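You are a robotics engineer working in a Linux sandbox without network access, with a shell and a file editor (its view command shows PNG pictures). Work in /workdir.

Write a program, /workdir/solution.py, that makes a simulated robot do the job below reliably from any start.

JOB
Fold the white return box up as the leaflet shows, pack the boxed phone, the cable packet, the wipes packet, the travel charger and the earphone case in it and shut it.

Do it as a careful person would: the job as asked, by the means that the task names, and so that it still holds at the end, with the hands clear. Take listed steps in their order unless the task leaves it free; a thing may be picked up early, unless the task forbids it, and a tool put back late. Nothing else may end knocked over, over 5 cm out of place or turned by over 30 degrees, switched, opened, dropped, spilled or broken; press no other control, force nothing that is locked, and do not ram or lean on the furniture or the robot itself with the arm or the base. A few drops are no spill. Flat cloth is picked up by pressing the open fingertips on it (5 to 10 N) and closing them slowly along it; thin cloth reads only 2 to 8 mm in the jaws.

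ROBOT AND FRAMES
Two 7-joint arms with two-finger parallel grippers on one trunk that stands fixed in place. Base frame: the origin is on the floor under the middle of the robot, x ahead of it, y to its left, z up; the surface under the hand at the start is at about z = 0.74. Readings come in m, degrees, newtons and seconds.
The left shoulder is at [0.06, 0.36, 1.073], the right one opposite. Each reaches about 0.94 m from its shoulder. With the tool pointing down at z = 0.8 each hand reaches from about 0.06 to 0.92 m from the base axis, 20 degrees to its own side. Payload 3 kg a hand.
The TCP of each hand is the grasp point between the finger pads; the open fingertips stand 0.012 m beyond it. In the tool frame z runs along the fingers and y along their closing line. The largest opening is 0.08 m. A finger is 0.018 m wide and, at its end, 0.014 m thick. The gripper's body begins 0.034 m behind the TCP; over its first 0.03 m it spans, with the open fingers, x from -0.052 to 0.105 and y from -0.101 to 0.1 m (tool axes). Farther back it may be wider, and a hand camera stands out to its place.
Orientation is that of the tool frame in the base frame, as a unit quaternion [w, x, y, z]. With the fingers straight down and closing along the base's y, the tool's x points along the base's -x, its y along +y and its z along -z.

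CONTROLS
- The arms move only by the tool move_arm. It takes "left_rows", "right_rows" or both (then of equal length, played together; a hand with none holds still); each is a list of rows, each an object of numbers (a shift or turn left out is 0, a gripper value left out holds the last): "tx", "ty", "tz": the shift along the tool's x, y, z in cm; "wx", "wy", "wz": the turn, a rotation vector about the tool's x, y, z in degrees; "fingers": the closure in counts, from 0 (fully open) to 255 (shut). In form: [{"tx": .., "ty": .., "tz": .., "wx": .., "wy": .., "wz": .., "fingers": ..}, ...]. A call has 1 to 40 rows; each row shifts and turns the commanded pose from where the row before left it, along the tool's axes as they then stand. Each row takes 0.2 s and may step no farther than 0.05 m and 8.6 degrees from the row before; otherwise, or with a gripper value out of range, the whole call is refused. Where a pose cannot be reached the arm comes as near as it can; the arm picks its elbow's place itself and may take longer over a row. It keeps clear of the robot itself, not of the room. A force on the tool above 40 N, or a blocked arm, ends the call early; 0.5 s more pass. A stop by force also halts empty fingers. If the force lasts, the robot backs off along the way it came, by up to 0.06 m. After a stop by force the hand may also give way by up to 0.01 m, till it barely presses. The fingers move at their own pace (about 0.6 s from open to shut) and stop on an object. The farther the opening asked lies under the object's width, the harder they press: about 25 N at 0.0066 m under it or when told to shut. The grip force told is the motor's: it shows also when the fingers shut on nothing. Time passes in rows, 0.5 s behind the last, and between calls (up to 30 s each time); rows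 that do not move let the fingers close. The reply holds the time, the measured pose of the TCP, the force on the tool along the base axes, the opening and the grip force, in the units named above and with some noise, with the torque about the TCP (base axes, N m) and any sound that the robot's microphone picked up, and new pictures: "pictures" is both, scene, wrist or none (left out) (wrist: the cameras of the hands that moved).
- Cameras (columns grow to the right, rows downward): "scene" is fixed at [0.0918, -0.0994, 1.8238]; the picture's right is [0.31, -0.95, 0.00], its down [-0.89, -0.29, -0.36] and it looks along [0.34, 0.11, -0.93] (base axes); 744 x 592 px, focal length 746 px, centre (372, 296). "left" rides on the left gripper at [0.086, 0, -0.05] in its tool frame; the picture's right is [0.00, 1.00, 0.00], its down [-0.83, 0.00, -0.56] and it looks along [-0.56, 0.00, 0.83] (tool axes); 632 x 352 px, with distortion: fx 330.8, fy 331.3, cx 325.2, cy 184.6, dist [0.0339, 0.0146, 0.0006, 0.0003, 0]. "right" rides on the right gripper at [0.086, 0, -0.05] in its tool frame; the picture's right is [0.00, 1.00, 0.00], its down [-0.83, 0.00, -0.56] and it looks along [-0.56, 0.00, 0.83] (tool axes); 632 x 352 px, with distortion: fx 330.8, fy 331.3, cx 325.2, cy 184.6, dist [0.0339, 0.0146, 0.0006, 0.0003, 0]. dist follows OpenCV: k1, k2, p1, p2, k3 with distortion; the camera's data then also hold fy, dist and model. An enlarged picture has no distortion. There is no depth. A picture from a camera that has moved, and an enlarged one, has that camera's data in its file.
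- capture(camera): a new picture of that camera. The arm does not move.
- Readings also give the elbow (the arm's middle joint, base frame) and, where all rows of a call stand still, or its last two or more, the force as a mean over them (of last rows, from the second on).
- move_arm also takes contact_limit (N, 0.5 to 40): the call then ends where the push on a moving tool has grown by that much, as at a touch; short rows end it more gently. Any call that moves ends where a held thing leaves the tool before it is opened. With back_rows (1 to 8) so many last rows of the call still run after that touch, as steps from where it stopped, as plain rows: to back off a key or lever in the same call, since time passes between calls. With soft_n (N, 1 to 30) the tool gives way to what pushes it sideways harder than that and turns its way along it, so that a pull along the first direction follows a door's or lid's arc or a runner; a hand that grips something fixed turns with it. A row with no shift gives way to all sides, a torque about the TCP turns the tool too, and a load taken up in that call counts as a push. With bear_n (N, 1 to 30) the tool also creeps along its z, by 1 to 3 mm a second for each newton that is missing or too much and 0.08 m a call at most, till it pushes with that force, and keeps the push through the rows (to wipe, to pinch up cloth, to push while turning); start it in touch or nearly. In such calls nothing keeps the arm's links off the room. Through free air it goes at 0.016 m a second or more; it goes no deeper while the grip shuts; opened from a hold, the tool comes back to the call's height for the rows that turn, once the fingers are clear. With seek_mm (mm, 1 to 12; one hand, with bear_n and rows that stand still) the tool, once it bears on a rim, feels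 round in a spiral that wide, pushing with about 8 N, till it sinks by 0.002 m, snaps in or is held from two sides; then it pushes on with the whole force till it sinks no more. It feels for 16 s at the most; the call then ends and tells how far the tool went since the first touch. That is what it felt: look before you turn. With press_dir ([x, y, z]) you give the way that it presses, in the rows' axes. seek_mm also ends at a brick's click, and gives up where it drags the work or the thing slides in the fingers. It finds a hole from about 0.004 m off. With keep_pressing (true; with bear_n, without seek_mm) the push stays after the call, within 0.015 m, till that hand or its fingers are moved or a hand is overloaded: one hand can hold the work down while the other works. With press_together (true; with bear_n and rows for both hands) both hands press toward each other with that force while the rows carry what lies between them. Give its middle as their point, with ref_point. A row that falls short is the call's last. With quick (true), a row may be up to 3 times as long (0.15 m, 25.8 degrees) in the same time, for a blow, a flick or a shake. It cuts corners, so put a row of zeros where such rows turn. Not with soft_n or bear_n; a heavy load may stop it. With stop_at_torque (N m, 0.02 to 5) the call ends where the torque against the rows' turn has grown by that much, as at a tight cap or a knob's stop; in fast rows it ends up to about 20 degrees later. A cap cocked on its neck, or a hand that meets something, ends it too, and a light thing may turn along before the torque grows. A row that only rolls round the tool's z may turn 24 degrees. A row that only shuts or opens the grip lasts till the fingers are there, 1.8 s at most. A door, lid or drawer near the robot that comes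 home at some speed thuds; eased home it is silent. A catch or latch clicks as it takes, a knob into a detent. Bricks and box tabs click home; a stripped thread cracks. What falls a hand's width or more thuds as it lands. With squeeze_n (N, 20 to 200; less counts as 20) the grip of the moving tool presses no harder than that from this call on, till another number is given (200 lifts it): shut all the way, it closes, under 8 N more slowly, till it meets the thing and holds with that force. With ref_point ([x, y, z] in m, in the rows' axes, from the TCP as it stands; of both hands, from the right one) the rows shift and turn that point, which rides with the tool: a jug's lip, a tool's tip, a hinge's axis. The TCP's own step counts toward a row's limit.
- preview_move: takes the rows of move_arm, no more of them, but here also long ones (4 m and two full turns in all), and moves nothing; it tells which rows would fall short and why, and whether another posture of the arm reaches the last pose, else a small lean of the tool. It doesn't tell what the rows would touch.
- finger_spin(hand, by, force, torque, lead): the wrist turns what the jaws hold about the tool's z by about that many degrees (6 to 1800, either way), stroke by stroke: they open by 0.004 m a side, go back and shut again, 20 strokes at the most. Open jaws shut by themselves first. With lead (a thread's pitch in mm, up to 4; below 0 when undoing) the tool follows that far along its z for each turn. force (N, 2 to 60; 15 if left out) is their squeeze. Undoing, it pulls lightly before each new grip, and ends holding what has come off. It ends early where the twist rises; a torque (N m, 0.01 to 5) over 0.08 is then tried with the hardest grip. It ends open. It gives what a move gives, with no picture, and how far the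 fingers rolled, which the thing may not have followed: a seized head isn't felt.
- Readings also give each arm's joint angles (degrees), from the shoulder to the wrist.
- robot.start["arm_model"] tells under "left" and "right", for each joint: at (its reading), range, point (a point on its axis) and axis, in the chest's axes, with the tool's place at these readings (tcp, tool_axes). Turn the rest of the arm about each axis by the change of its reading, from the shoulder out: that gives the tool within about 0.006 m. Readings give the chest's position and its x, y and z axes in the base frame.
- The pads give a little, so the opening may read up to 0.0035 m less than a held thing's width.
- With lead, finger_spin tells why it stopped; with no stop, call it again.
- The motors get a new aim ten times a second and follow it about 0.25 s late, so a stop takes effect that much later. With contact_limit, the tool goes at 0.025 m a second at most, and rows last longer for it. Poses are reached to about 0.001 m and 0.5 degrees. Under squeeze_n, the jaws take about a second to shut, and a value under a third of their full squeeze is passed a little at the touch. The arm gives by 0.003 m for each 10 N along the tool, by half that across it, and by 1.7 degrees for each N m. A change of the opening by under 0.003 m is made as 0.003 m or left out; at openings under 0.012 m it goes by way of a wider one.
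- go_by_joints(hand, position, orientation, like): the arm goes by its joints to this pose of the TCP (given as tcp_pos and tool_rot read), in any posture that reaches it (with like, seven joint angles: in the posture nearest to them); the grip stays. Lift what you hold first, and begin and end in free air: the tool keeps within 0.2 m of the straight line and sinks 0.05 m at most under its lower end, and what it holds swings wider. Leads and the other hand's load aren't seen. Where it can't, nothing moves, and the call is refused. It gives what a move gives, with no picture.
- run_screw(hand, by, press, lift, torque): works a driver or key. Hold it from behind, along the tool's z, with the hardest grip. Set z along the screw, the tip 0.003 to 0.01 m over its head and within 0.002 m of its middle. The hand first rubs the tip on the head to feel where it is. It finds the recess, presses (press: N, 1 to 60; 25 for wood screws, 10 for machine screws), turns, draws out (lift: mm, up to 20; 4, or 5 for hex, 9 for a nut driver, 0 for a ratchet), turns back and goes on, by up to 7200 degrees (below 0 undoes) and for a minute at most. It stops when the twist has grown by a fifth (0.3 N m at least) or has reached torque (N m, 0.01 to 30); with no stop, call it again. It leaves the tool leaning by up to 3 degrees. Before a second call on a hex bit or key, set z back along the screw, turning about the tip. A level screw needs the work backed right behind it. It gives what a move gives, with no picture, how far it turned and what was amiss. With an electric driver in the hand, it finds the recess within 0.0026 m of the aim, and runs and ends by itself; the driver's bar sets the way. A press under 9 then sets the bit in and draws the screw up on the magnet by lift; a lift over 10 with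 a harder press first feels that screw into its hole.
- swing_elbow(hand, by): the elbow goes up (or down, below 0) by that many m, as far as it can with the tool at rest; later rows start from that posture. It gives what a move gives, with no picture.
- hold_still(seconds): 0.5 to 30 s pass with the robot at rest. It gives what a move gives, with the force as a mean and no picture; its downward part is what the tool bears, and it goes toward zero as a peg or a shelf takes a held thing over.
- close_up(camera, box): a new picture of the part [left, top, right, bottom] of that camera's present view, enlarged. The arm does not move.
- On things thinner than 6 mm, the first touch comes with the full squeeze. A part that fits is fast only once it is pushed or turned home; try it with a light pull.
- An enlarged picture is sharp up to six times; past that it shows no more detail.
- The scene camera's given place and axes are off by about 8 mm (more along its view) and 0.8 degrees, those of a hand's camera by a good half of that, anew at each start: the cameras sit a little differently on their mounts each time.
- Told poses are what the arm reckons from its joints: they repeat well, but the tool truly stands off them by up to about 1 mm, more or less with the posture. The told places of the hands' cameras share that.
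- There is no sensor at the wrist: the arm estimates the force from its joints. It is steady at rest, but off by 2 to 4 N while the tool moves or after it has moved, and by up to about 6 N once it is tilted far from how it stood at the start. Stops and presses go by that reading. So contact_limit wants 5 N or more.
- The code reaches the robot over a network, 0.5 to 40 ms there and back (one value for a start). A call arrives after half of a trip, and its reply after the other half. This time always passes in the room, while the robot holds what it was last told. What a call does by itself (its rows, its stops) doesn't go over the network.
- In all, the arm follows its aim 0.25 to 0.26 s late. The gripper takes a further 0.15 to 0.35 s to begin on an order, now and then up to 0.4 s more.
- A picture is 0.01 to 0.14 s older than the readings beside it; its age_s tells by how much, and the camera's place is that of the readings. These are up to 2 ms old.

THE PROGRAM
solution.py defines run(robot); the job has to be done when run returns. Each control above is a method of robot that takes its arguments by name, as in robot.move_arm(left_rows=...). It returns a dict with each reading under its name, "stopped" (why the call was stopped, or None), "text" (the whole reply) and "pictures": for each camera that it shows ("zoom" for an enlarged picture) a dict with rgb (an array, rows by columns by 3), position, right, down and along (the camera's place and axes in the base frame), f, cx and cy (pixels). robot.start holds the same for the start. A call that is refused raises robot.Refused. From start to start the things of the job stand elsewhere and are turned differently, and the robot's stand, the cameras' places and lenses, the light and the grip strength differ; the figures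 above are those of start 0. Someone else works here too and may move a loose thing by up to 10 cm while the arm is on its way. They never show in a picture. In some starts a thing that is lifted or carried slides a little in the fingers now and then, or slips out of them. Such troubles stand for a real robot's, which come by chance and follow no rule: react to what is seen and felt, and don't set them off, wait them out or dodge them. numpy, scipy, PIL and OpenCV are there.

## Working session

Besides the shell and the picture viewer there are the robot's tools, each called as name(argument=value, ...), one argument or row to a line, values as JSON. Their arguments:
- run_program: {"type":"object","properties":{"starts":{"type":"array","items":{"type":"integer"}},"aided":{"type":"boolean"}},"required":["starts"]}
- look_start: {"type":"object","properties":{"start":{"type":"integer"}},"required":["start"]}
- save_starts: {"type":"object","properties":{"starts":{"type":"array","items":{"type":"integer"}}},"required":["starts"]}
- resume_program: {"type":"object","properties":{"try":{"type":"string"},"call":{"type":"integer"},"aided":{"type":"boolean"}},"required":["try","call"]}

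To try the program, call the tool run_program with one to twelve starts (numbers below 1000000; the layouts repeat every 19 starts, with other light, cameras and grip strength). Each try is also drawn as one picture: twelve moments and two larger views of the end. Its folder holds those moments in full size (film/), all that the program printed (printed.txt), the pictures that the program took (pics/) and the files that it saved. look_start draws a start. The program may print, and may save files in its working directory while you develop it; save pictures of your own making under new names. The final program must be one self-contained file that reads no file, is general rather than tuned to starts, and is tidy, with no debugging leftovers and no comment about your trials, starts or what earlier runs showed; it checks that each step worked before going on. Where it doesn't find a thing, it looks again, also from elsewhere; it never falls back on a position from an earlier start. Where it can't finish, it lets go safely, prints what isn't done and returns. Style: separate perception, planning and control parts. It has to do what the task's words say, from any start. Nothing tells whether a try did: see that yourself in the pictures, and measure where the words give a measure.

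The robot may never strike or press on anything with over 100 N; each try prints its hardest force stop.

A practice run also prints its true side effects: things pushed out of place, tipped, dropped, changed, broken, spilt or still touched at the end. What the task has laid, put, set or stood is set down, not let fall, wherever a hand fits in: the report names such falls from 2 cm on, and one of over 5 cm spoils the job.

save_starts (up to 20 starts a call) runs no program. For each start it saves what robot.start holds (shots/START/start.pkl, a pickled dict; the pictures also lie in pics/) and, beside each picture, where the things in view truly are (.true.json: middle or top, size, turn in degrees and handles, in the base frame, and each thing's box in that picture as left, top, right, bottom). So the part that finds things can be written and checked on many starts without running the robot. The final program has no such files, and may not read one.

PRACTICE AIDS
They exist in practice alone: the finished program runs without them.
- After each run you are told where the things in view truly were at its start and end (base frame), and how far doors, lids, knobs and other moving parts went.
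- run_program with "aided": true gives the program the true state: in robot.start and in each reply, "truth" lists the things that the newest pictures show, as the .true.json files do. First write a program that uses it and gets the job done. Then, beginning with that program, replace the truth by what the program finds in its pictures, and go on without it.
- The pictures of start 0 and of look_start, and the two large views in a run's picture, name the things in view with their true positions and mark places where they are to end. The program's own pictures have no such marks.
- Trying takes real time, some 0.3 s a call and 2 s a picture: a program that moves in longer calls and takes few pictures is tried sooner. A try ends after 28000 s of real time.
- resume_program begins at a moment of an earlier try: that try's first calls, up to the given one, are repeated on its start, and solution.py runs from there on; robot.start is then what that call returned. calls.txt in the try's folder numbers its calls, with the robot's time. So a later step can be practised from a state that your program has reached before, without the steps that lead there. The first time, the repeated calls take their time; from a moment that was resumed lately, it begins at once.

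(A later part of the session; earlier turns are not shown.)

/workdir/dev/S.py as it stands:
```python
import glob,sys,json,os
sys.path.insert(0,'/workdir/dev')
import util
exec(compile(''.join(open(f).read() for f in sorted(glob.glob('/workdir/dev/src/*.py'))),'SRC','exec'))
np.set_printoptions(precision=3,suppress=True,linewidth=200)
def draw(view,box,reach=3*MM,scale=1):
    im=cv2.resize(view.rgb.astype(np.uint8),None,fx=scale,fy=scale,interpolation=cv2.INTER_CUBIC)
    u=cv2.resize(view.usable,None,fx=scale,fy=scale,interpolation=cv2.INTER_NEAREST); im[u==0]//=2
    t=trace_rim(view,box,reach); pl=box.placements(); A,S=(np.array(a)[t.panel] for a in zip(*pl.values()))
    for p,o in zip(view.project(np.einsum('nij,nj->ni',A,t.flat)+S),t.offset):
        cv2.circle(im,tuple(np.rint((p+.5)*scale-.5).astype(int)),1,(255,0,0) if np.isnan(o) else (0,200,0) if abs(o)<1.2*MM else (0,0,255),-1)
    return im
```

```bash
cd /workdir/dev; cat src/8_job*
```

```text
# ======================================================================================
# Control: moving the things and the blank, and the job as a whole
# ======================================================================================

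Transfer = namedtuple('Transfer', 'grip target floor')
HOVER = 0.085


class Job(Folder):

    # ---- finding everything ----

    def survey(self):
        self.arms.move({hand: [self.arms.aims[hand].at_height(1.2).opened(OPEN)] for hand in HANDS})
        views = []
        for number in (1, 0, 2, 3):
            self.arms.move({hand: [outlook(hand, number)] for hand in HANDS})
            views += [self.eyes.view(hand) for hand in HANDS]
            if number != 1:
                self.eyes.learn_colours(views)
                self.box = self.eyes.find_blank(views[-4:])
                if self.box:
                    self.room = find_room(views)
                    self.planner = Planner(self.room)
                    return
        raise Failed('the flat box is not in sight')

    def calibrate(self):
        """Look at the flat blank from several sides, to learn how the cameras sit on the hands."""
        views = []
        for hand, y, own in ((self.front_hand, -0.1, -Y), (self.lid_hand, 0.2, Y)):
            for shift, z, camera in ((0.1 * self.near, 0.16, self.near), (0.05 * own, 0.12, own), (0 * own, 0.2, own),
                                     (0.08 * self.near, 0.2, -self.near)):
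                pose = Pose(vec(0, y, z) + shift, tool(camera), OPEN).to_base(self.box.frame)
                if self.planner.room_for(hand, [pose], self.arms.posture(OTHER[hand])) >= 0:
                    self.travel(hand, [pose])
                    views.append(self.eyes.view(hand))
            self.retire(hand)
            views.append(self.eyes.view(hand))
        box = self.eyes.calibrate(views, self.box)
        if not box:
            self.survey()
            raise Failed('the pictures of the flat box do not agree')
        self.box = box

    def search(self, names):
        """Look for these things all over the table and in the box."""
        def allowed(place):
            return self.room.inset(place) > -0.02 and self.room.leaflet_gap(place) > 0

        found = {name: [] for name in names}
        for number in range(len(OUTLOOKS)):
            for hand in HANDS:
                self.retire(hand, number)
            for view in [self.eyes.view(hand) for hand in HANDS]:
                for name in names:
                    found[name] += [s for s in [sight_thing(view, name, allowed)] if s and s.whole > 0.55]
            if all(any(s.whole > 0.9 for s in sightings) for sightings in found.values()):
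                break
        for name, sightings in found.items():
            if not sightings:
                raise Failed('the %s is not in sight' % name)
            self.things[name] = min(sightings, key=lambda s: s.misfit + 0.01 * (1 - s.whole)).frame

    # ---- moving a thing ----

    def has_room(self, hand, poses, least=0.0):
        """Whether the arm can go through these poses while the other one waits."""
        return self.planner.room_for(hand, poses, Posture.solve(OTHER[hand], outlook(OTHER[hand]))) >= least

    def carry_way(self, name, transfer, least):
        """The poses that carry a thing to above its target with the `least` margin for the arm, or None."""
        grip, source, obstacles = transfer.grip, self.things[name], self.obstacles(name)
        start, end = grip.at(source, self.floor_under(source)), grip.at(transfer.target, transfer.floor)
        if self.has_room(grip.hand, [start], least) and self.has_room(grip.hand, [end], least):
            for path in carry_ways(self.room, self.box, grip, THINGS[name], start, end, obstacles):
                if self.has_room(grip.hand, [start.shifted(UP * HOVER), start, *path, end], least):
                    return path
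        return None

    def free_grips(self, name, spans, offset=0.0, leans=(0,)):
        """The grips that leave the fingers room round the thing, those of the nearer hand first."""
        frame, obstacles = self.things[name], self.obstacles(name)
        for hand in sorted(HANDS, key=lambda hand: -SIDE[hand] * frame.y)[:1 if abs(frame.y) > 0.3 else 2]:
            for grip in grips(name, frame, hand, spans, offset, leans):
                if min(grip.at(frame, self.floor_under(frame) + z).gap(obstacles) for z in (0, 0.03, 0.06)) > MM:
                    yield grip

    def into_box(self, name):
        """Transfers that put a thing in its slot."""
        slot = SLOTS[name]
        x, y, yaw = slot_frame(name, self.box.frame)
        return [Transfer(grip, Frame(x, y, yaw + 180 * (k < 0)), BOARD)
                for k in (1, -1) for grip in self.free_grips(name, [slot.span], k * slot.offset)]

    def onto_table(self, name, zones):
        """Transfers that put a thing on a free place outside these zones."""
        def handy(place):
            hand = 'left' if place.y > 0 else 'right'
            return any(self.has_room(hand, [grip.at(place)]) for grip in grips(name, place, hand, [SLOTS[name].span]))

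        frame = self.things[name]
        zones = zones + [THINGS[other].footprint(place) for other, place in self.things.items() if other != name]
        places = list(itertools.islice(filter(handy, parking_places(self.room, name, frame, zones)), 8))
        choices = [grip for grip in self.free_grips(name, (1, 0), leans=(0, 15, 30))
                   if self.has_room(grip.hand, [grip.at(frame, self.floor_under(frame))], TIGHT / 2)]
        return [Transfer(grip, place, 0.0) for grip in choices for place in places]

    def move_thing(self, name, transfers):
        """Go for a thing and, unless it has been moved, make the first workable transfer; tell whether there is one."""
        options = ((transfer, self.carry_way(name, transfer, least)) for least in (0, TIGHT / 2) for transfer in transfers)
        transfer, path = next((option for option in options if option[1]), (None, None))
        if not transfer:
            return False
        grip, source = transfer.grip, self.things[name]
        start = grip.at(source, self.floor_under(source))
        self.retire(OTHER[grip.hand])
        self.travel(grip.hand, [start.shifted(UP * HOVER), start, *path, grip.at(transfer.target, transfer.floor)])
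        self.arms.move({grip.hand: [start.shifted(UP * HOVER)]})
        self.sight(grip.hand, name)
        if (np.linalg.norm(self.things[name].origin - source.origin) < 0.015
                and abs(wrap(self.things[name].yaw - source.yaw)) < 10):
            self.take(name, grip)
            self.put(name, transfer, path)
        return True

    def sight(self, hand, name):
        """Find a thing anew from where the hand is, or else from afar."""
        frame = self.things[name]
        seen = sight_thing(self.eyes.view(hand), name, lambda place: np.linalg.norm(place - frame.origin) < 0.16,
                           self.floor_under(frame))
        if seen:
            self.things[name] = seen.frame._replace(yaw=frame.yaw + wrap(seen.frame.yaw - frame.yaw, 180))
        else:
            self.search([name])

    def take(self, name, grip):
        hand, frame = grip.hand, self.things[name]
        pose = grip.at(frame, self.floor_under(frame))
        self.arms.move({hand: [pose.shifted(UP * 0.045), pose.shifted(UP * 0.022)]})
        self.arms.move({hand: [pose]}, contact_limit=8)
        self.arms.move({hand: [STILL.opened(0)]}, squeeze_n=35)
        self.arms.wait(0.5)
        if not self.holds(grip):
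            raise Failed('the fingers did not close on the %s' % name)

    def holds(self, grip):
        return -6 * MM < self.arms.pose(grip.hand).opening - grip.width < 3 * MM

    def put(self, name, transfer, path):
        """Carry the held thing along a path and set it down; if that fails, set it back where it was."""
        grip, hand = transfer.grip, transfer.grip.hand
        start, target = self.arms.aims[hand], transfer.target
        try:
            self.arms.move({hand: [start.at_height(path[0].position[2]), *path[1:]]})
            if transfer.floor:
                self.look(hand, move=False)
                x, y, yaw = slot_frame(name, self.box.frame)
                target = Frame(x, y, target.yaw + wrap(yaw - target.yaw, 180))
            self.set_down(name, grip, target)
        except Failed:
            if self.holds(grip):
                self.arms.move({hand: carry_path([self.arms.aims[hand], start], grip, THINGS[name], self.obstacles(name))})
                self.set_down(name, grip, self.things[name])
            raise
        self.arms.move({hand: [self.arms.aims[hand].shifted(UP * HOVER), STILL.opened(OPEN)]})
        self.sight(hand, name)

    def set_down(self, name, grip, place):
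        hand, end = grip.hand, grip.at(place, self.floor_under(place)).opened(None)
        self.arms.move({hand: [end.at_height(self.arms.aims[hand].position[2])]})
        self.arms.attempt({hand: [end.shifted(-UP * MM)]}, contact_limit=8)
        if not self.holds(grip) or self.arms.pose(hand).position[2] > end.position[2] + 0.03:
            raise Failed('the %s did not come down' % name)
        self.arms.move({hand: [STILL.opened(grip.width + 6 * MM), STILL]})
        self.things[name] = place

    def park(self, name, zones):
        """Put a thing aside, outside these zones; or first its neighbour, if that leaves the fingers no room."""
        def gap(other):
            return polygon_gap(THINGS[name].footprint(self.things[name]), THINGS[other].footprint(self.things[other]))

        neighbours = [other for other in self.things if other != name and other not in self.packed and gap(other) < 0.04]
        if not any(self.move_thing(one, self.onto_table(one, zones)) for one in [name, *sorted(neighbours, key=gap)]):
            raise Failed('there is no way to move the %s' % name)

    def pack(self, name):
        def action():
            if not self.move_thing(name, self.into_box(name)):
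                self.park(name, [self.box.frame.to_base(BLANK)])

        def done():
            x, y, _ = self.box.frame.from_base(THINGS[name].footprint(self.things[name])).T
            return np.abs(x).max() < 0.0935 and y.min() > -0.0685 and y.max() < 0.078

        self.release()
        self.insist('packing the %s' % name, action, done, 8)
        self.packed.append(name)

    # ---- moving the blank ----

    def make_room(self):
        """Put aside the things that lie where the blank has to go or the fingers have to work."""
        def in_the_way():
            frames = frames_between(self.box.frame, work_frame(self.room, self.box.frame), 6)
            zones = [frame.to_base(BLANK) for frame in frames]
            for name, frame in self.things.items():
                corners = THINGS[name].footprint(frame)
                if polygon_gap(corners, zones[-1]) < 0.035 or min(polygon_gap(corners, z) for z in zones) < 0.012:
                    return name, zones
            return None

        self.insist('making room', lambda: self.park(*in_the_way()), lambda: not in_the_way(), 12)

    def cage_choice(self, frames):
        """The corners and the ways for the cameras that leave the arms most room all along these frames."""
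        hands, best = (self.front_hand, self.lid_hand), (TIGHT, None)
        pushing = 1 if frames[0].from_base(frames[-1].to_base(0.281 * Y))[0] > 0 else -1
        for k, *cameras in itertools.product((pushing, -pushing), (-Y, self.near), (Y, self.near)):
            poses = cage(k, cameras, 6 * MM)
            margin = min(self.planner.room_for(hand, [pose.to_base(frame) for frame in frames])
                         for hand, pose in zip(hands, poses))
            best = max(best, (margin, (k, cameras)), key=lambda choice: choice[0])
            if margin >= 0:
                break
        if not best[1]:
            raise Failed('the hands have no room to move the box')
        return best[1]

    def shift_blank(self):
        """Slide the flat blank to the work place between two fingers that stand in opposite corners."""
        self.make_room()
        hands, target = (self.front_hand, self.lid_hand), work_frame(self.room, self.box.frame)
        frames = frames_between(self.box.frame, target, 4)
        k, cameras = self.cage_choice(frames)
        for hand in hands:
            self.retire(hand)
        for hand, pose in zip(hands, cage(k, cameras, 6 * MM)):
            self.travel(hand, [pose.shifted(UP * 0.12).opened(OPEN).to_base(frames[0])] + [pose.to_base(f) for f in frames])
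        self.box = locate_box([self.eyes.view(hand) for hand in hands], self.box) or self.box
        if np.linalg.norm(self.box.frame.origin - frames[0].origin) > 0.015:
            raise Failed('the box has been moved')

        def slide(gap, height, frames, step):
            self.arms.move({hand: [pose.shifted(UP * height).to_base(frame) for frame in frames]
                            for hand, pose in zip(hands, cage(k, cameras, gap))}, step)

        for gap, height, step in ((6, 60, 15), (6, 5, 15), (6, 0, 1.5), (0, 0, 2)):
            slide(gap * MM, height * MM, [self.box.frame], step * MM)
        reach = np.abs(target.to_base(BLANK) - self.box.frame.to_base(BLANK)).max()
        slide(0, 0, frames_between(self.box.frame, target, 3 + int(reach / 0.008)), 0.01)
        self.box = self.box.moved(target)
        slide(4 * MM, 0, [target], 0.01)
        slide(4 * MM, 0.1, [target], 0.04)
        for hand in hands:
            self.watch(hand)
        self.look(self.front_hand, move=False)

    def place_blank(self):
        def done():
            target = work_frame(self.room, self.box.frame)
            return np.abs(target.to_base(BLANK) - self.box.frame.to_base(BLANK)).max() < 0.015

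        self.insist('moving the flat box', self.shift_blank, done)
        self.make_room()

    # ---- the job ----

    def steps(self):
        return [('find the box', self.survey),
                ('set up the cameras', lambda: self.insist('setting up the cameras', self.calibrate)),
                ('find the things', lambda: self.search(THINGS)),
                ('lay the flat box between the hands', self.place_blank),
                ('fold the sides up', self.fold_sides),
                ('fold the front ears in', lambda: self.fold_ears(-1, ON_LID)),
                ('raise the front wall', self.raise_front_wall),
                ('roll the front wall over and lock it', self.lock_front_wall),
                ('fold the back ears in', lambda: self.fold_ears(1, ON_WALL)),
                ('raise the back wall and the lid', self.raise_lid),
                ("fold the lid's wings and flap", self.fold_lid_rims),
                *(('pack the ' + name, lambda name=name: self.pack(name)) for name in THINGS),
                ('shut the box', self.shut)]

    def withdraw(self):
        if self.planner:
            self.let_go()
            for hand in HANDS:
                self.retire(hand)


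def run(robot):
    job = Job(robot)
    steps = job.steps()
    try:
        while steps:
            steps[0][1]()
            steps.pop(0)
        print('The box is folded, packed and shut.')
    except Failed as failure:
        print('Stopped: %s. Not done: %s.' % (failure, '; '.join(name for name, _ in steps)))
    try:
        job.withdraw()
    except Failed as failure:
        print('The hands could not be taken away: %s.' % failure)
```

```bash
cd /workdir/dev; cat fake.py; cat all.sh; cat t_ear.py
```

```text
#!/usr/bin/env python3
"""kinematic dry run of src/*: fake.py START..."""
import sys,pickle,traceback,time
from S import *
import S as G
def caller(name):
    f=sys._getframe()
    while f:
        if f.f_code.co_name==name: return f.f_locals
        f=f.f_back
def where():
    return '>'.join(f'{f.name}' for f in traceback.extract_stack() if f.filename=='SRC' and f.name not in('go','run','move','attempt','call','<lambda>','insist','fold_until'))
def room_of(st):
    f=f'/workdir/shots/room_{st%19}.pkl'
    if os.path.exists(f): r=pickle.load(open(f,'rb')); return Room(*r[:3],Frame(*r[3]))
    V=[View(util.load(f'/workdir/shots/{st}/pics/000_{c}.png'),c,None if c=='scene' else .08) for c in('scene','left','right')]
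    for v in V: v.balance(table_colour([v]))
    if st==1: return Room(.33,-.68,.454,Frame(.8,-.05,0))
    r=real_find_room(V[:1]); g=ground_grid(r.near+.03,r.near+.55,-.95,0,.004); px=V[0].project(g)
    b=cv2.morphologyEx((V[0].at(V[0].brown*V[0].usable,px)).astype(np.uint8),cv2.MORPH_OPEN,np.ones((5,5),np.uint8))
    n,l,stt,_=cv2.connectedComponentsWithStats(b); b=(b>0)&(stt[l,4]>300); ys=g[0,:,1]
    return r._replace(right=min(-.57,np.percentile(ys[b[b.any(1)].argmax(1)],6)))
real_find_room=find_room
class Fake:
    class Refused(Exception): pass
    def __init__(s,st):
        S0=pickle.load(open(f'/workdir/shots/{st}/start.pkl','rb')); s.T=util.truth(st); s.room=room_of(st); s.st=st
        s.P={h:Posture(h,S0[h+'_joint angles']) for h in HANDS}
        s.cmd={h:Pose(vec(*S0[h+'_tcp_pos']),np.diag([-1.,1,-1]),.08) for h in HANDS}; s.t=0; s.n=0; s.pics=0; s.start=s.reply(); s.said=set(); s.job=None
    def reply(s):
        r={'t':s.t,'stopped':None,'text':'','pictures':{h:None for h in HANDS}}
        for h in HANDS:
            p=s.cmd[h]; pos=p.position.copy(); pos[2]+=max(0,TABLE_Z-p.tip_corners()[:,2].min())
            r.update({h+'_tcp_pos':pos,h+'_tool_rot':np.roll(Rotation.from_matrix(p.axes).as_quat(),1),h+'_ft_force':[0,0,0],h+'_gripper_width':p.opening,h+'_joint angles':s.P[h].joints})
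        return r
    def check(s,bad,hands):
        def note(k,v,lim):
            if v<lim: bad[k]=min(bad.get(k,9),round(float(v),3))
        B={h:s.P[h].balls() for h in HANDS}
        g=np.linalg.norm(B['left'][:,None]-B['right'],axis=2)-BALL_RADII[:,None]-BALL_RADII; both=np.outer(BALL_LINKS==6,BALL_LINKS==6)
        note('hands',g[both].min(),.008); note('arms',g[~both].min(),.02)
        for h in hands:
            note(h+' play',s.P[h].play(),4); note(h+' wall',(B[h][:,1]-BALL_RADII).min()-s.room.right,.002); note(h+' leaflet',(s.room.leaflet_gap(B[h])-BALL_RADII).min(),0)
            note(h+' table',(B[h][:,2]-BALL_RADII).min()-TABLE_Z,.004)
            j=s.job
            if j and j.things:
                me=(caller('move_thing') or {}).get('name')
                for n,f in j.things.items():
                    if n!=me: note(h+' '+n,s.cmd[h].gap(THINGS[n].points(f)+UP*j.floor_under(f)),.002)
                w=s.w
                if 'travel' in w or 'move_thing' in w: 
                    g=s.cmd[h].gap(s.pts)
                    if g<-.001 and 'rise' not in w: p=min(s.pts,key=lambda p:s.cmd[h].gap(p[None])); bad[h+' box']=(round(g*1000,1),(j.box.frame.from_base(p)*1000).round(),((p-s.cmd[h].position)@s.cmd[h].axes*1000).round())
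    def move_arm(s,left_rows=None,right_rows=None,**k):
        s.w=where(); s.pts=s.job.box.points() if s.job.box else None; s.n+=1; bad={}; rows={h:v for h,v in(('left',left_rows),('right',right_rows)) if v}
        assert len(set(map(len,rows.values())))==1 and all(len(v)<=40 for v in rows.values())
        for i in range(max(map(len,rows.values()))):
            dt=.2
            for h,v in rows.items():
                r=v[i]; p=s.cmd[h]; g=lambda *k:np.array([r.get(x,0) for x in k]); t,w=g('tx','ty','tz')/100,g('wx','wy','wz')
                assert np.linalg.norm(t)<=.05 and np.linalg.norm(w)<=8.6,(t,w,where())
                o=.08*(1-r['fingers']/255) if 'fingers' in r else p.opening
                if caller('take') and o==0: o=caller('take')['grip'].width
                s.cmd[h]=Pose(p.position+p.axes@t,p.axes@from_rotvec(w),o)
                if 'contact_limit' in k: dt=max(dt,np.linalg.norm(t)/.025)
                P=s.P[h].toward(s.cmd[h])
                if P is None: bad[h+' no ik']=s.cmd[h].position.round(3)
                else: s.P[h]=P
            s.check(bad,rows); s.t+=dt
        s.t+=.5; s.say(bad); return s.reply()
    def say(s,bad):
        if bad: print('  ',s.n,where(),bad)
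        if os.environ.get('Q') and s.n in range(*eval(os.environ['Q'])): print('     ',s.n,where()[-30:],*[(s.P[h].joints.round(),np.linalg.svd(s.P[h].jacobian())[1][-1].round(3)) for h in HANDS])
    def go_by_joints(s,hand,position,orientation,like):
        s.w=where(); s.pts=s.job.box.points() if s.job.box else None; s.n+=1; bad={}; q0=s.P[hand].joints; dev=0
        for f in np.linspace(0,1,8):
            s.P[hand]=P=Posture(hand,q0+(np.array(like)-q0)*f); s.check(bad,[hand]); dev=max(dev,np.linalg.norm((P.turns[-1]@TCP_AT_ZERO+P.shifts[-1])*P.mirror-position))
        if dev>.03: bad['dev']=(round(float(dev),3),q0.round(),np.round(like))
        s.t+=2; s.say(bad); return s.reply()
    def capture(s,**k): s.n+=1; s.pics+=1; return s.reply()
    def hold_still(s,seconds): s.n+=1; s.t+=seconds; return s.reply()
def dry(st):
    f=Fake(st); T=f.T; B=T['white return box']
    Eyes.view=lambda s,h:s.arms.picture(h); Eyes.learn_colours=lambda s,v:None
    Eyes.find_blank=lambda s,v:Box(Frame(*B['centre'][:2],B['yaw']),{}); Eyes.calibrate=lambda s,v,b:(print('   cal views',len(v)) if len(v)<9 else 0,b)[1]
    G.find_room=lambda v:f.room
    G.locate_box=lambda v,b,r=():b
    G.sight_thing=lambda v,n,a,h=0:Sighting(f.job.things.get(n) or Frame(*T[n]['centre'][:2],T[n]['yaw']),0,1)
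    def felt(s,h):
        p=caller('press')
        if p: return vec(0,0,27 if 'before' in p else 0)
        p=caller('action')
        return p['edge'].out*(18 if 'before' in p else 0) if p and 'edge' in p else vec(0,0,0)
    Worker.felt=felt
    for n in THINGS:
        if n not in T: T[n]=[t for a in(st+19,st+38) if os.path.exists(f'/workdir/shots/{a}') for k,t in util.truth(a).items() if k==n][0] if 0 else {'centre':[.42,.3,0],'yaw':0}
    job=f.job=Job(f); t0=time.time(); print('START',st,np.round(f.room[:3],3),np.round(f.room.leaflet,2),'box',np.round(B['centre'][:2],2),B['yaw'],'work',np.round(work_frame(f.room,Frame(*B['centre'][:2],B['yaw'])),3))
    def get_ready(s,h,c,real=Worker.get_ready):
        if c.margin<-.004: print('   tight %.0f'%(c.margin*1000),h,where()[-60:])
        real(s,h,c)
    job.get_ready=get_ready.__get__(job)
    real=Job.put
    def put(s,name,tr,p):
        if not tr.floor: print('   park',name,tr.grip.hand,np.round(s.things[name],2),'->',np.round(tr.target,2),'lean %.0f'%np.degrees(np.arccos(-tr.grip.pose.axes[2,2])))
        real(s,name,tr,p)
    job.put=put.__get__(job)
    G.print=lambda *a:(_ for _ in()).throw(RuntimeError(*a,where()))
    try:
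        for name,step in job.steps():
            t=time.time(); step()
            if time.time()-t>12: print('   slow',name,'%.0f'%(time.time()-t))
            if name.startswith(os.environ.get('UNTIL','~')): break
        job.withdraw()
    except (Failed,RuntimeError) as e: sys.stdout.write(' '.join(map(str,('   FAILED',name,e,[f.name for f in traceback.extract_tb(e.__context__.__traceback__)][1:] if e.__context__ else '')))+'\n')
    print('   end t=%.0f calls=%d pics=%d cpu=%.0f'%(f.t,f.n,f.pics,time.time()-t0),flush=True)
if __name__=='__main__':
    for a in sys.argv[1:]: dry(int(a))
#!/bin/bash
export OMP_NUM_THREADS=1 OPENBLAS_NUM_THREADS=1; cd /workdir/dev
python3 fake.py 0 2 3 4 5 6 7 8 9 > /tmp/fa.txt 2>&1 & python3 fake.py 1 10 11 12 13 14 15 16 17 18 > /tmp/fb.txt 2>&1; wait
cat /tmp/fa.txt /tmp/fb.txt | sed 's/np.float64//g; s/array//g; s/  */ /g' | cut -c1-200
from S import *
room=Room(.28,-.58,.5,Frame(.95,0,0)); pl=Planner(room)
def manifold(hand,pose):
    P=Posture.solve(hand,pose); out=[P]
    for sign in(1,-1):
        c=P; on=sign*P.self_motion()
        for i in range(22):
            m=c.self_motion(); on=m*np.sign(m@on); c=Posture(hand,c.joints+10*on).toward(pose)
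            if c is None or c.play()<0: break
            out.append(c)
    return out
def best(hand,poses,other):
    rows=interpolate(hand,poses[0],poses,.015); res=[]
    for P in manifold(hand,poses[0]):
        q0=P.joints; e=p=o=9e9
        for r in rows:
            P=P.toward(r)
            if P is None: e=0; break
            e=min(e,P.ease()); p=min(p,P.play())
            g=np.linalg.norm(P.balls()[:,None]-other.balls(),axis=2)-BALL_RADII[:,None]-BALL_RADII; o=min(o,(g-np.where(np.outer(BALL_LINKS==6,BALL_LINKS==6),.01,.024)).min())
        res.append((min((e-.06)*.4,(p-8)*.002,o),e,p,o,q0))
    r=max(res,key=lambda r:r[0]); return '%5.1f e%.3f p%2.0f t%3.0f'%(r[0]*1000,r[1],r[2],r[4][2])
if __name__=='__main__':
  for x in(.42,.46,.5,.55):
    fr=Frame(x,.035,180); other=Posture.solve('right',ON_LID.pose().to_base(fr))
    for lean,ylean in((11,0),(6,0),(0,0),(11,12),(11,-12),(6,-12),(6,12)):
        way=ear_paths(1,-1)[0]; new=[]
        for p in way:
            f=np.degrees(np.arcsin(-p.axes[0,2]))/11
            new.append(p._replace(axes=turn(np.cross(UP,-Y),ylean*f)@tool(-Y,X,lean*f)))
        way=[p.to_base(fr) for p in new]
        print(x,lean,ylean,best('left',[way[0].at_height(TABLE_Z+.11)]+way,other),'| low',best('left',[way[0].at_height(TABLE_Z+.075)]+way[1:],other))
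```

```bash
cd /workdir/dev; cat build.py harness.py; ls ../runs | tail -20; ls ../shots | head -50
```

```text
#!/usr/bin/env python3
"""build.py final | [until=NAME] [troubles=N] [resume=RUNDIR:CALL]   (build.py list RUNDIR shows checkpoints)"""
import sys,glob,pickle,zlib,base64
src=''.join(open(f).read() for f in sorted(glob.glob('/workdir/dev/src/*.py')))
a=sys.argv[1:]
def checks(r): return pickle.load(open(glob.glob(f'/workdir/runs/{r}*/checks.pkl')[0] if '_start' not in r else f'/workdir/runs/{r}/checks.pkl','rb'))
if a and a[0]=='list':
    print('; '.join('%d %s'%(c['n'],c['label']) for c in checks(a[1]))); sys.exit()
if a!=['final']:
    o=dict(x.split('=',1) for x in a); state=None
    if 'resume' in o:
        r,n=o['resume'].split(':'); c=[c for c in checks(r) if c['n']==int(n)][-1]; print('resume',r,n,c['label'])
        state=base64.b64encode(zlib.compress(pickle.dumps(c))).decode()
    src+=open('/workdir/dev/harness.py').read()+'CONFIG = %r\n'%dict(until=o.get('until','~'),troubles=int(o.get('troubles',2)),state=state)
    if 'extra' in o: src+=open(o['extra']).read()
open('/workdir/solution.py','w').write(src); compile(src,'solution.py','exec'); print('built',len(src.splitlines()),'lines')


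# ================= development harness (not part of the final program) =================
import pickle, traceback, time, base64, zlib
_L = open('log.txt', 'w'); _C = open('moves.txt', 'w'); _S = {'n': 0, 'truth': {}, 'job': None, 't': 0, 'step': 0}
_LOOKS, _CHECKS = [], []
_HOLDS = {k: v for k, v in globals().items() if isinstance(v, Hold)}
def _log(*a): _L.write('%d t%.0f ' % (_S['n'], _S['t']) + ' '.join(map(str, a)) + '\n'); _L.flush()
def _where(): return '>'.join(f.name for f in traceback.extract_stack() if f.name in _NAMES and f.name not in ('go', 'run', 'move', 'attempt', 'call', 'insist', 'fold_until'))
_NAMES = {n for c in (Arms, Worker, Folder, Job, Eyes) for n in vars(c)} - {'__init__'}
_PN = {('side', 1): 'right side', ('side', -1): 'left side', 'front': 'front wall', 'top': 'wall top', 'inner': 'inner wall', 'back': 'back wall', 'lid': 'lid', 'flap': 'lid flap', ('wing', 1): 'right lid wing', ('wing', -1): 'left lid wing'}
for _k, _a in ((1, 'right'), (-1, 'left')):
    for _e, _b in ((1, 'back'), (-1, 'front')): _PN['ear', _k, _e] = _a + ' ' + _b + ' ear'
def _short(n): return n if isinstance(n, str) else n[0] + ''.join('+' if k > 0 else '-' for k in n[1:])
def _true_fold(n):
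    t = _S['truth'].get('white return box ' + _PN[n]); return t.get('now') if t else None
def _f(v, k=1, d=0): return '[' + ' '.join('%.*f' % (d, x * k) for x in v) + ']'
class _Proxy:
    def __init__(s, robot): s.robot, s.start, s.Refused = robot, robot.start, robot.Refused; s.take(robot.start)
    def take(s, r):
        _S['t'] = r.get('t', _S['t'])
        for t in r.get('truth') or []: _S['truth'][t['name']] = dict(t, n=_S['n'])
    def __getattr__(s, name):
        def f(**k):
            _S['n'] += 1
            try: r = getattr(s.robot, name)(**k)
            except s.Refused as e: _log('REFUSED', name, _where(), e); raise
            s.take(r); j = _S['job']; out = []
            if name != 'capture':
                for h in HANDS:
                    if k.get(h + '_rows') or k.get('hand') == h or name == 'hold_still':
                        p, F = np.array(r[h + '_tcp_pos']), np.array(r[h + '_ft_force'])
                        if j.box: p, F = j.box.frame.from_base(p), F @ j.box.frame.axes
                        out.append('%s %s F%s w%.1f q%s' % (h[0], _f(p, 1000, 1), _f(F), r[h + '_gripper_width'] * 1000, _f(r[h + '_joint angles'])))
            heard = [l for l in r['text'].split('\n') if 'heard' in l or 'reach' in l or 'meet' in l]
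            _C.write('%d t%.1f %s %s %s %s %s\n' % (_S['n'], _S['t'], name, _where(), ' | '.join(out), r['stopped'] or '', ' '.join(heard)[:200])); _C.flush()
            if r['stopped'] and 'contact_limit' not in k or heard: _log('!', _where(), r['stopped'] or '', ' '.join(heard)[:200])
            return r
        return f
def _state(j):
    return dict(n=_S['n'], step=_S['step'], mounts=j.eyes.mounts.copy(), table=j.eyes.table.copy(), room=j.room and (*j.room[:3], tuple(j.room.leaflet)),
                box=j.box and (tuple(j.box.frame), dict(j.box.folds)), held=[k for k, v in _HOLDS.items() if v is j.held], things={k: tuple(v) for k, v in j.things.items()},
                packed=list(j.packed), aims={h: tuple(v) for h, v in j.arms.aims.items()}, adrift=set(j.arms.adrift), clicks=j.arms.clicks, truth=dict(_S['truth']))
def _restore(j, s):
    _S.update(n=s['n'], step=s['step'], truth={**s['truth'], **_S['truth']}); j.eyes.mounts.update(s['mounts']); j.eyes.table = s['table']
    if s['room']: j.room = Room(*s['room'][:3], Frame(*s['room'][3])); j.planner = Planner(j.room)
    if s['box']: j.box = Box(Frame(*s['box'][0]), s['box'][1])
    j.held = _HOLDS[s['held'][0]] if s['held'] else None; j.things = {k: Frame(*v) for k, v in s['things'].items()}; j.packed = s['packed']
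    j.arms.aims = {h: Pose(*v) for h, v in s['aims'].items()}; j.arms.adrift = s['adrift']; j.arms.clicks = s['clicks']
def _check(label):
    _CHECKS.append(dict(_state(_S['job']), label=label)); pickle.dump(_CHECKS, open('checks.pkl', 'wb'))
def _wrap(owner, name):
    def deco(fn):
        real = owner[name] if isinstance(owner, dict) else getattr(owner, name)
        new = lambda *a, **k: fn(real, *a, **k)
        owner.__setitem__(name, new) if isinstance(owner, dict) else setattr(owner, name, new)
    return deco
@_wrap(Eyes, 'view')
def _(real, s, hand):
    v = real(s, hand); v.n = _S['n']; return v
def _views(vs): return [(v.n, v.camera, _S['job'].eyes.mounts[v.camera].copy(), _S['job'].eyes.table.get(v.camera), zlib.compress(v.usable.tobytes())) for v in vs]
def _dump(rec): _LOOKS.append(dict(rec, n=_S['n'], truth=dict(_S['truth']))); pickle.dump(_LOOKS, open('looks.pkl', 'wb'))
def _box_error(b):
    t = _S['truth'].get('white return box')
    return '' if not t else 'err%s %.1f' % (_f((b.frame.origin - t['centre'])[:2], 1000, 1), wrap(b.frame.yaw - t['yaw']))
@_wrap(globals(), 'locate_box')
def _(real, views, box, ranges=(), *a, **k):
    t0 = time.process_time(); b = real(views, box, ranges, *a, **k)
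    _dump(dict(kind='box', views=_views(views), box=(tuple(box.frame), box.folds), ranges=ranges, args=(a, k), found=b and (tuple(b.frame), b.folds)))
    if not b: _log('look', _where(), 'NOT FOUND'); return b
    parts = []
    for n, v in b.folds.items():
        t = _true_fold(n) if n in _PN else None
        if n in ranges or (t is not None and abs(t - v) > 4): parts.append('%s%s %.0f/%s' % ('*' * (n in ranges), _short(n), v, '?' if t is None else '%.0f' % t))
    moved = np.linalg.norm(b.frame.origin - box.frame.origin) * 1000
    if parts or moved > 2 or 'hold' not in _where(): _log('look', _where().split('>')[-2:][0], 'moved %.0f' % moved, _box_error(b), ' '.join(parts), 'cpu %.0f' % (time.process_time() - t0))
    return b
@_wrap(globals(), 'sight_thing')
def _(real, view, name, allowed, height=0.0):
    s = real(view, name, allowed, height); t = _S['truth'].get(name); w = _where()
    if 'notice' not in w: _dump(dict(kind='thing', views=_views([view]), name=name, height=height, found=s and (tuple(s.frame), *s[1:])))
    if t:
        e = s and ((s.frame.origin - t['centre'])[:2], wrap(s.frame.yaw - t['yaw'], 180))
        if '>sight' in w or (s and s.whole > .9 and np.abs(e[0]).max() > .006):
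            _log('sight', w.split('>')[-2], name, s and 'err%s %.1f whole %.2f' % (_f(e[0], 1000, 1), e[1], s.whole), 'true in box', _f(_S['job'].box.frame.from_base(np.array(t['centre'])), 1000, 1), '%.1f' % wrap(t['yaw'] - _S['job'].box.frame.yaw, 180))
    return s
@_wrap(Worker, 'insist')
def _(real, s, what, action, *a, **k):
    def act():
        _check(what); action()
    return real(s, what, act, *a, **k)
@_wrap(Job, 'put')
def _(real, s, name, tr, *a, **k):
    _log('put', name, tr.grip.hand, _f(s.things[name], 1, 2), '->', _f(tr.target, 1, 2), 'lean %.0f' % np.degrees(np.arccos(-tr.grip.pose.axes[2, 2]))); return real(s, name, tr, *a, **k)
class _Stop(Exception): pass
_print = print
def print(*a):
    _print(*a); _log('PRINT', *a)
    if a[0].startswith('Trouble'):
        _S['troubles'] = _S.get('troubles', 0) + 1
        if _S['troubles'] > CONFIG['troubles']: raise _Stop()
@_wrap(Job, 'steps')
def _(real, j):
    _S['job'] = j; out = []
    if CONFIG['state']: _restore(j, pickle.loads(zlib.decompress(base64.b64decode(CONFIG['state']))))
    for i, (name, step) in enumerate(real(j)):
        def go(i=i, name=name, step=step):
            _S['step'] = i; _check('STEP ' + name); _log('==', name); step()
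            if i == 0: _log('room', _f(j.room[:3], 1, 3), _f(j.room.leaflet, 1, 3), 'box', _f(j.box.frame, 1, 3))
            if i == 1: _log('calibrated', _box_error(j.box), 'work', _f(work_frame(j.room, j.box.frame), 1, 3))
            if name.startswith(CONFIG['until']): _S['step'] = i + 1; _check('END'); raise _Stop()
        if i >= _S['step']: out.append((name, go))
    return out
_run = run
def run(robot):
    try: _run(_Proxy(robot))
    except _Stop: pass
    except Exception: _log(traceback.format_exc())
    _log('end cpu %.0f' % time.process_time(), ' '.join('%s %.0f' % (_short(n), _true_fold(n)) for n in _PN if _true_fold(n) is not None))
038_start8
039_start8
040_start8
041_start8
042_start8
043_start8
044_start8
045_start8
046_start8
047_start8
048_start8
049_start16
049_start23
049_start5
049_start67
050_start8
051_start10
051_start11
051_start2
051_start7
0
1
10
103
11
12
13
14
15
16
17
18
2
27
3
4
46
5
6
65
7
8
84
9
room_10.pkl
room_11.pkl
room_2.pkl
room_7.pkl
```

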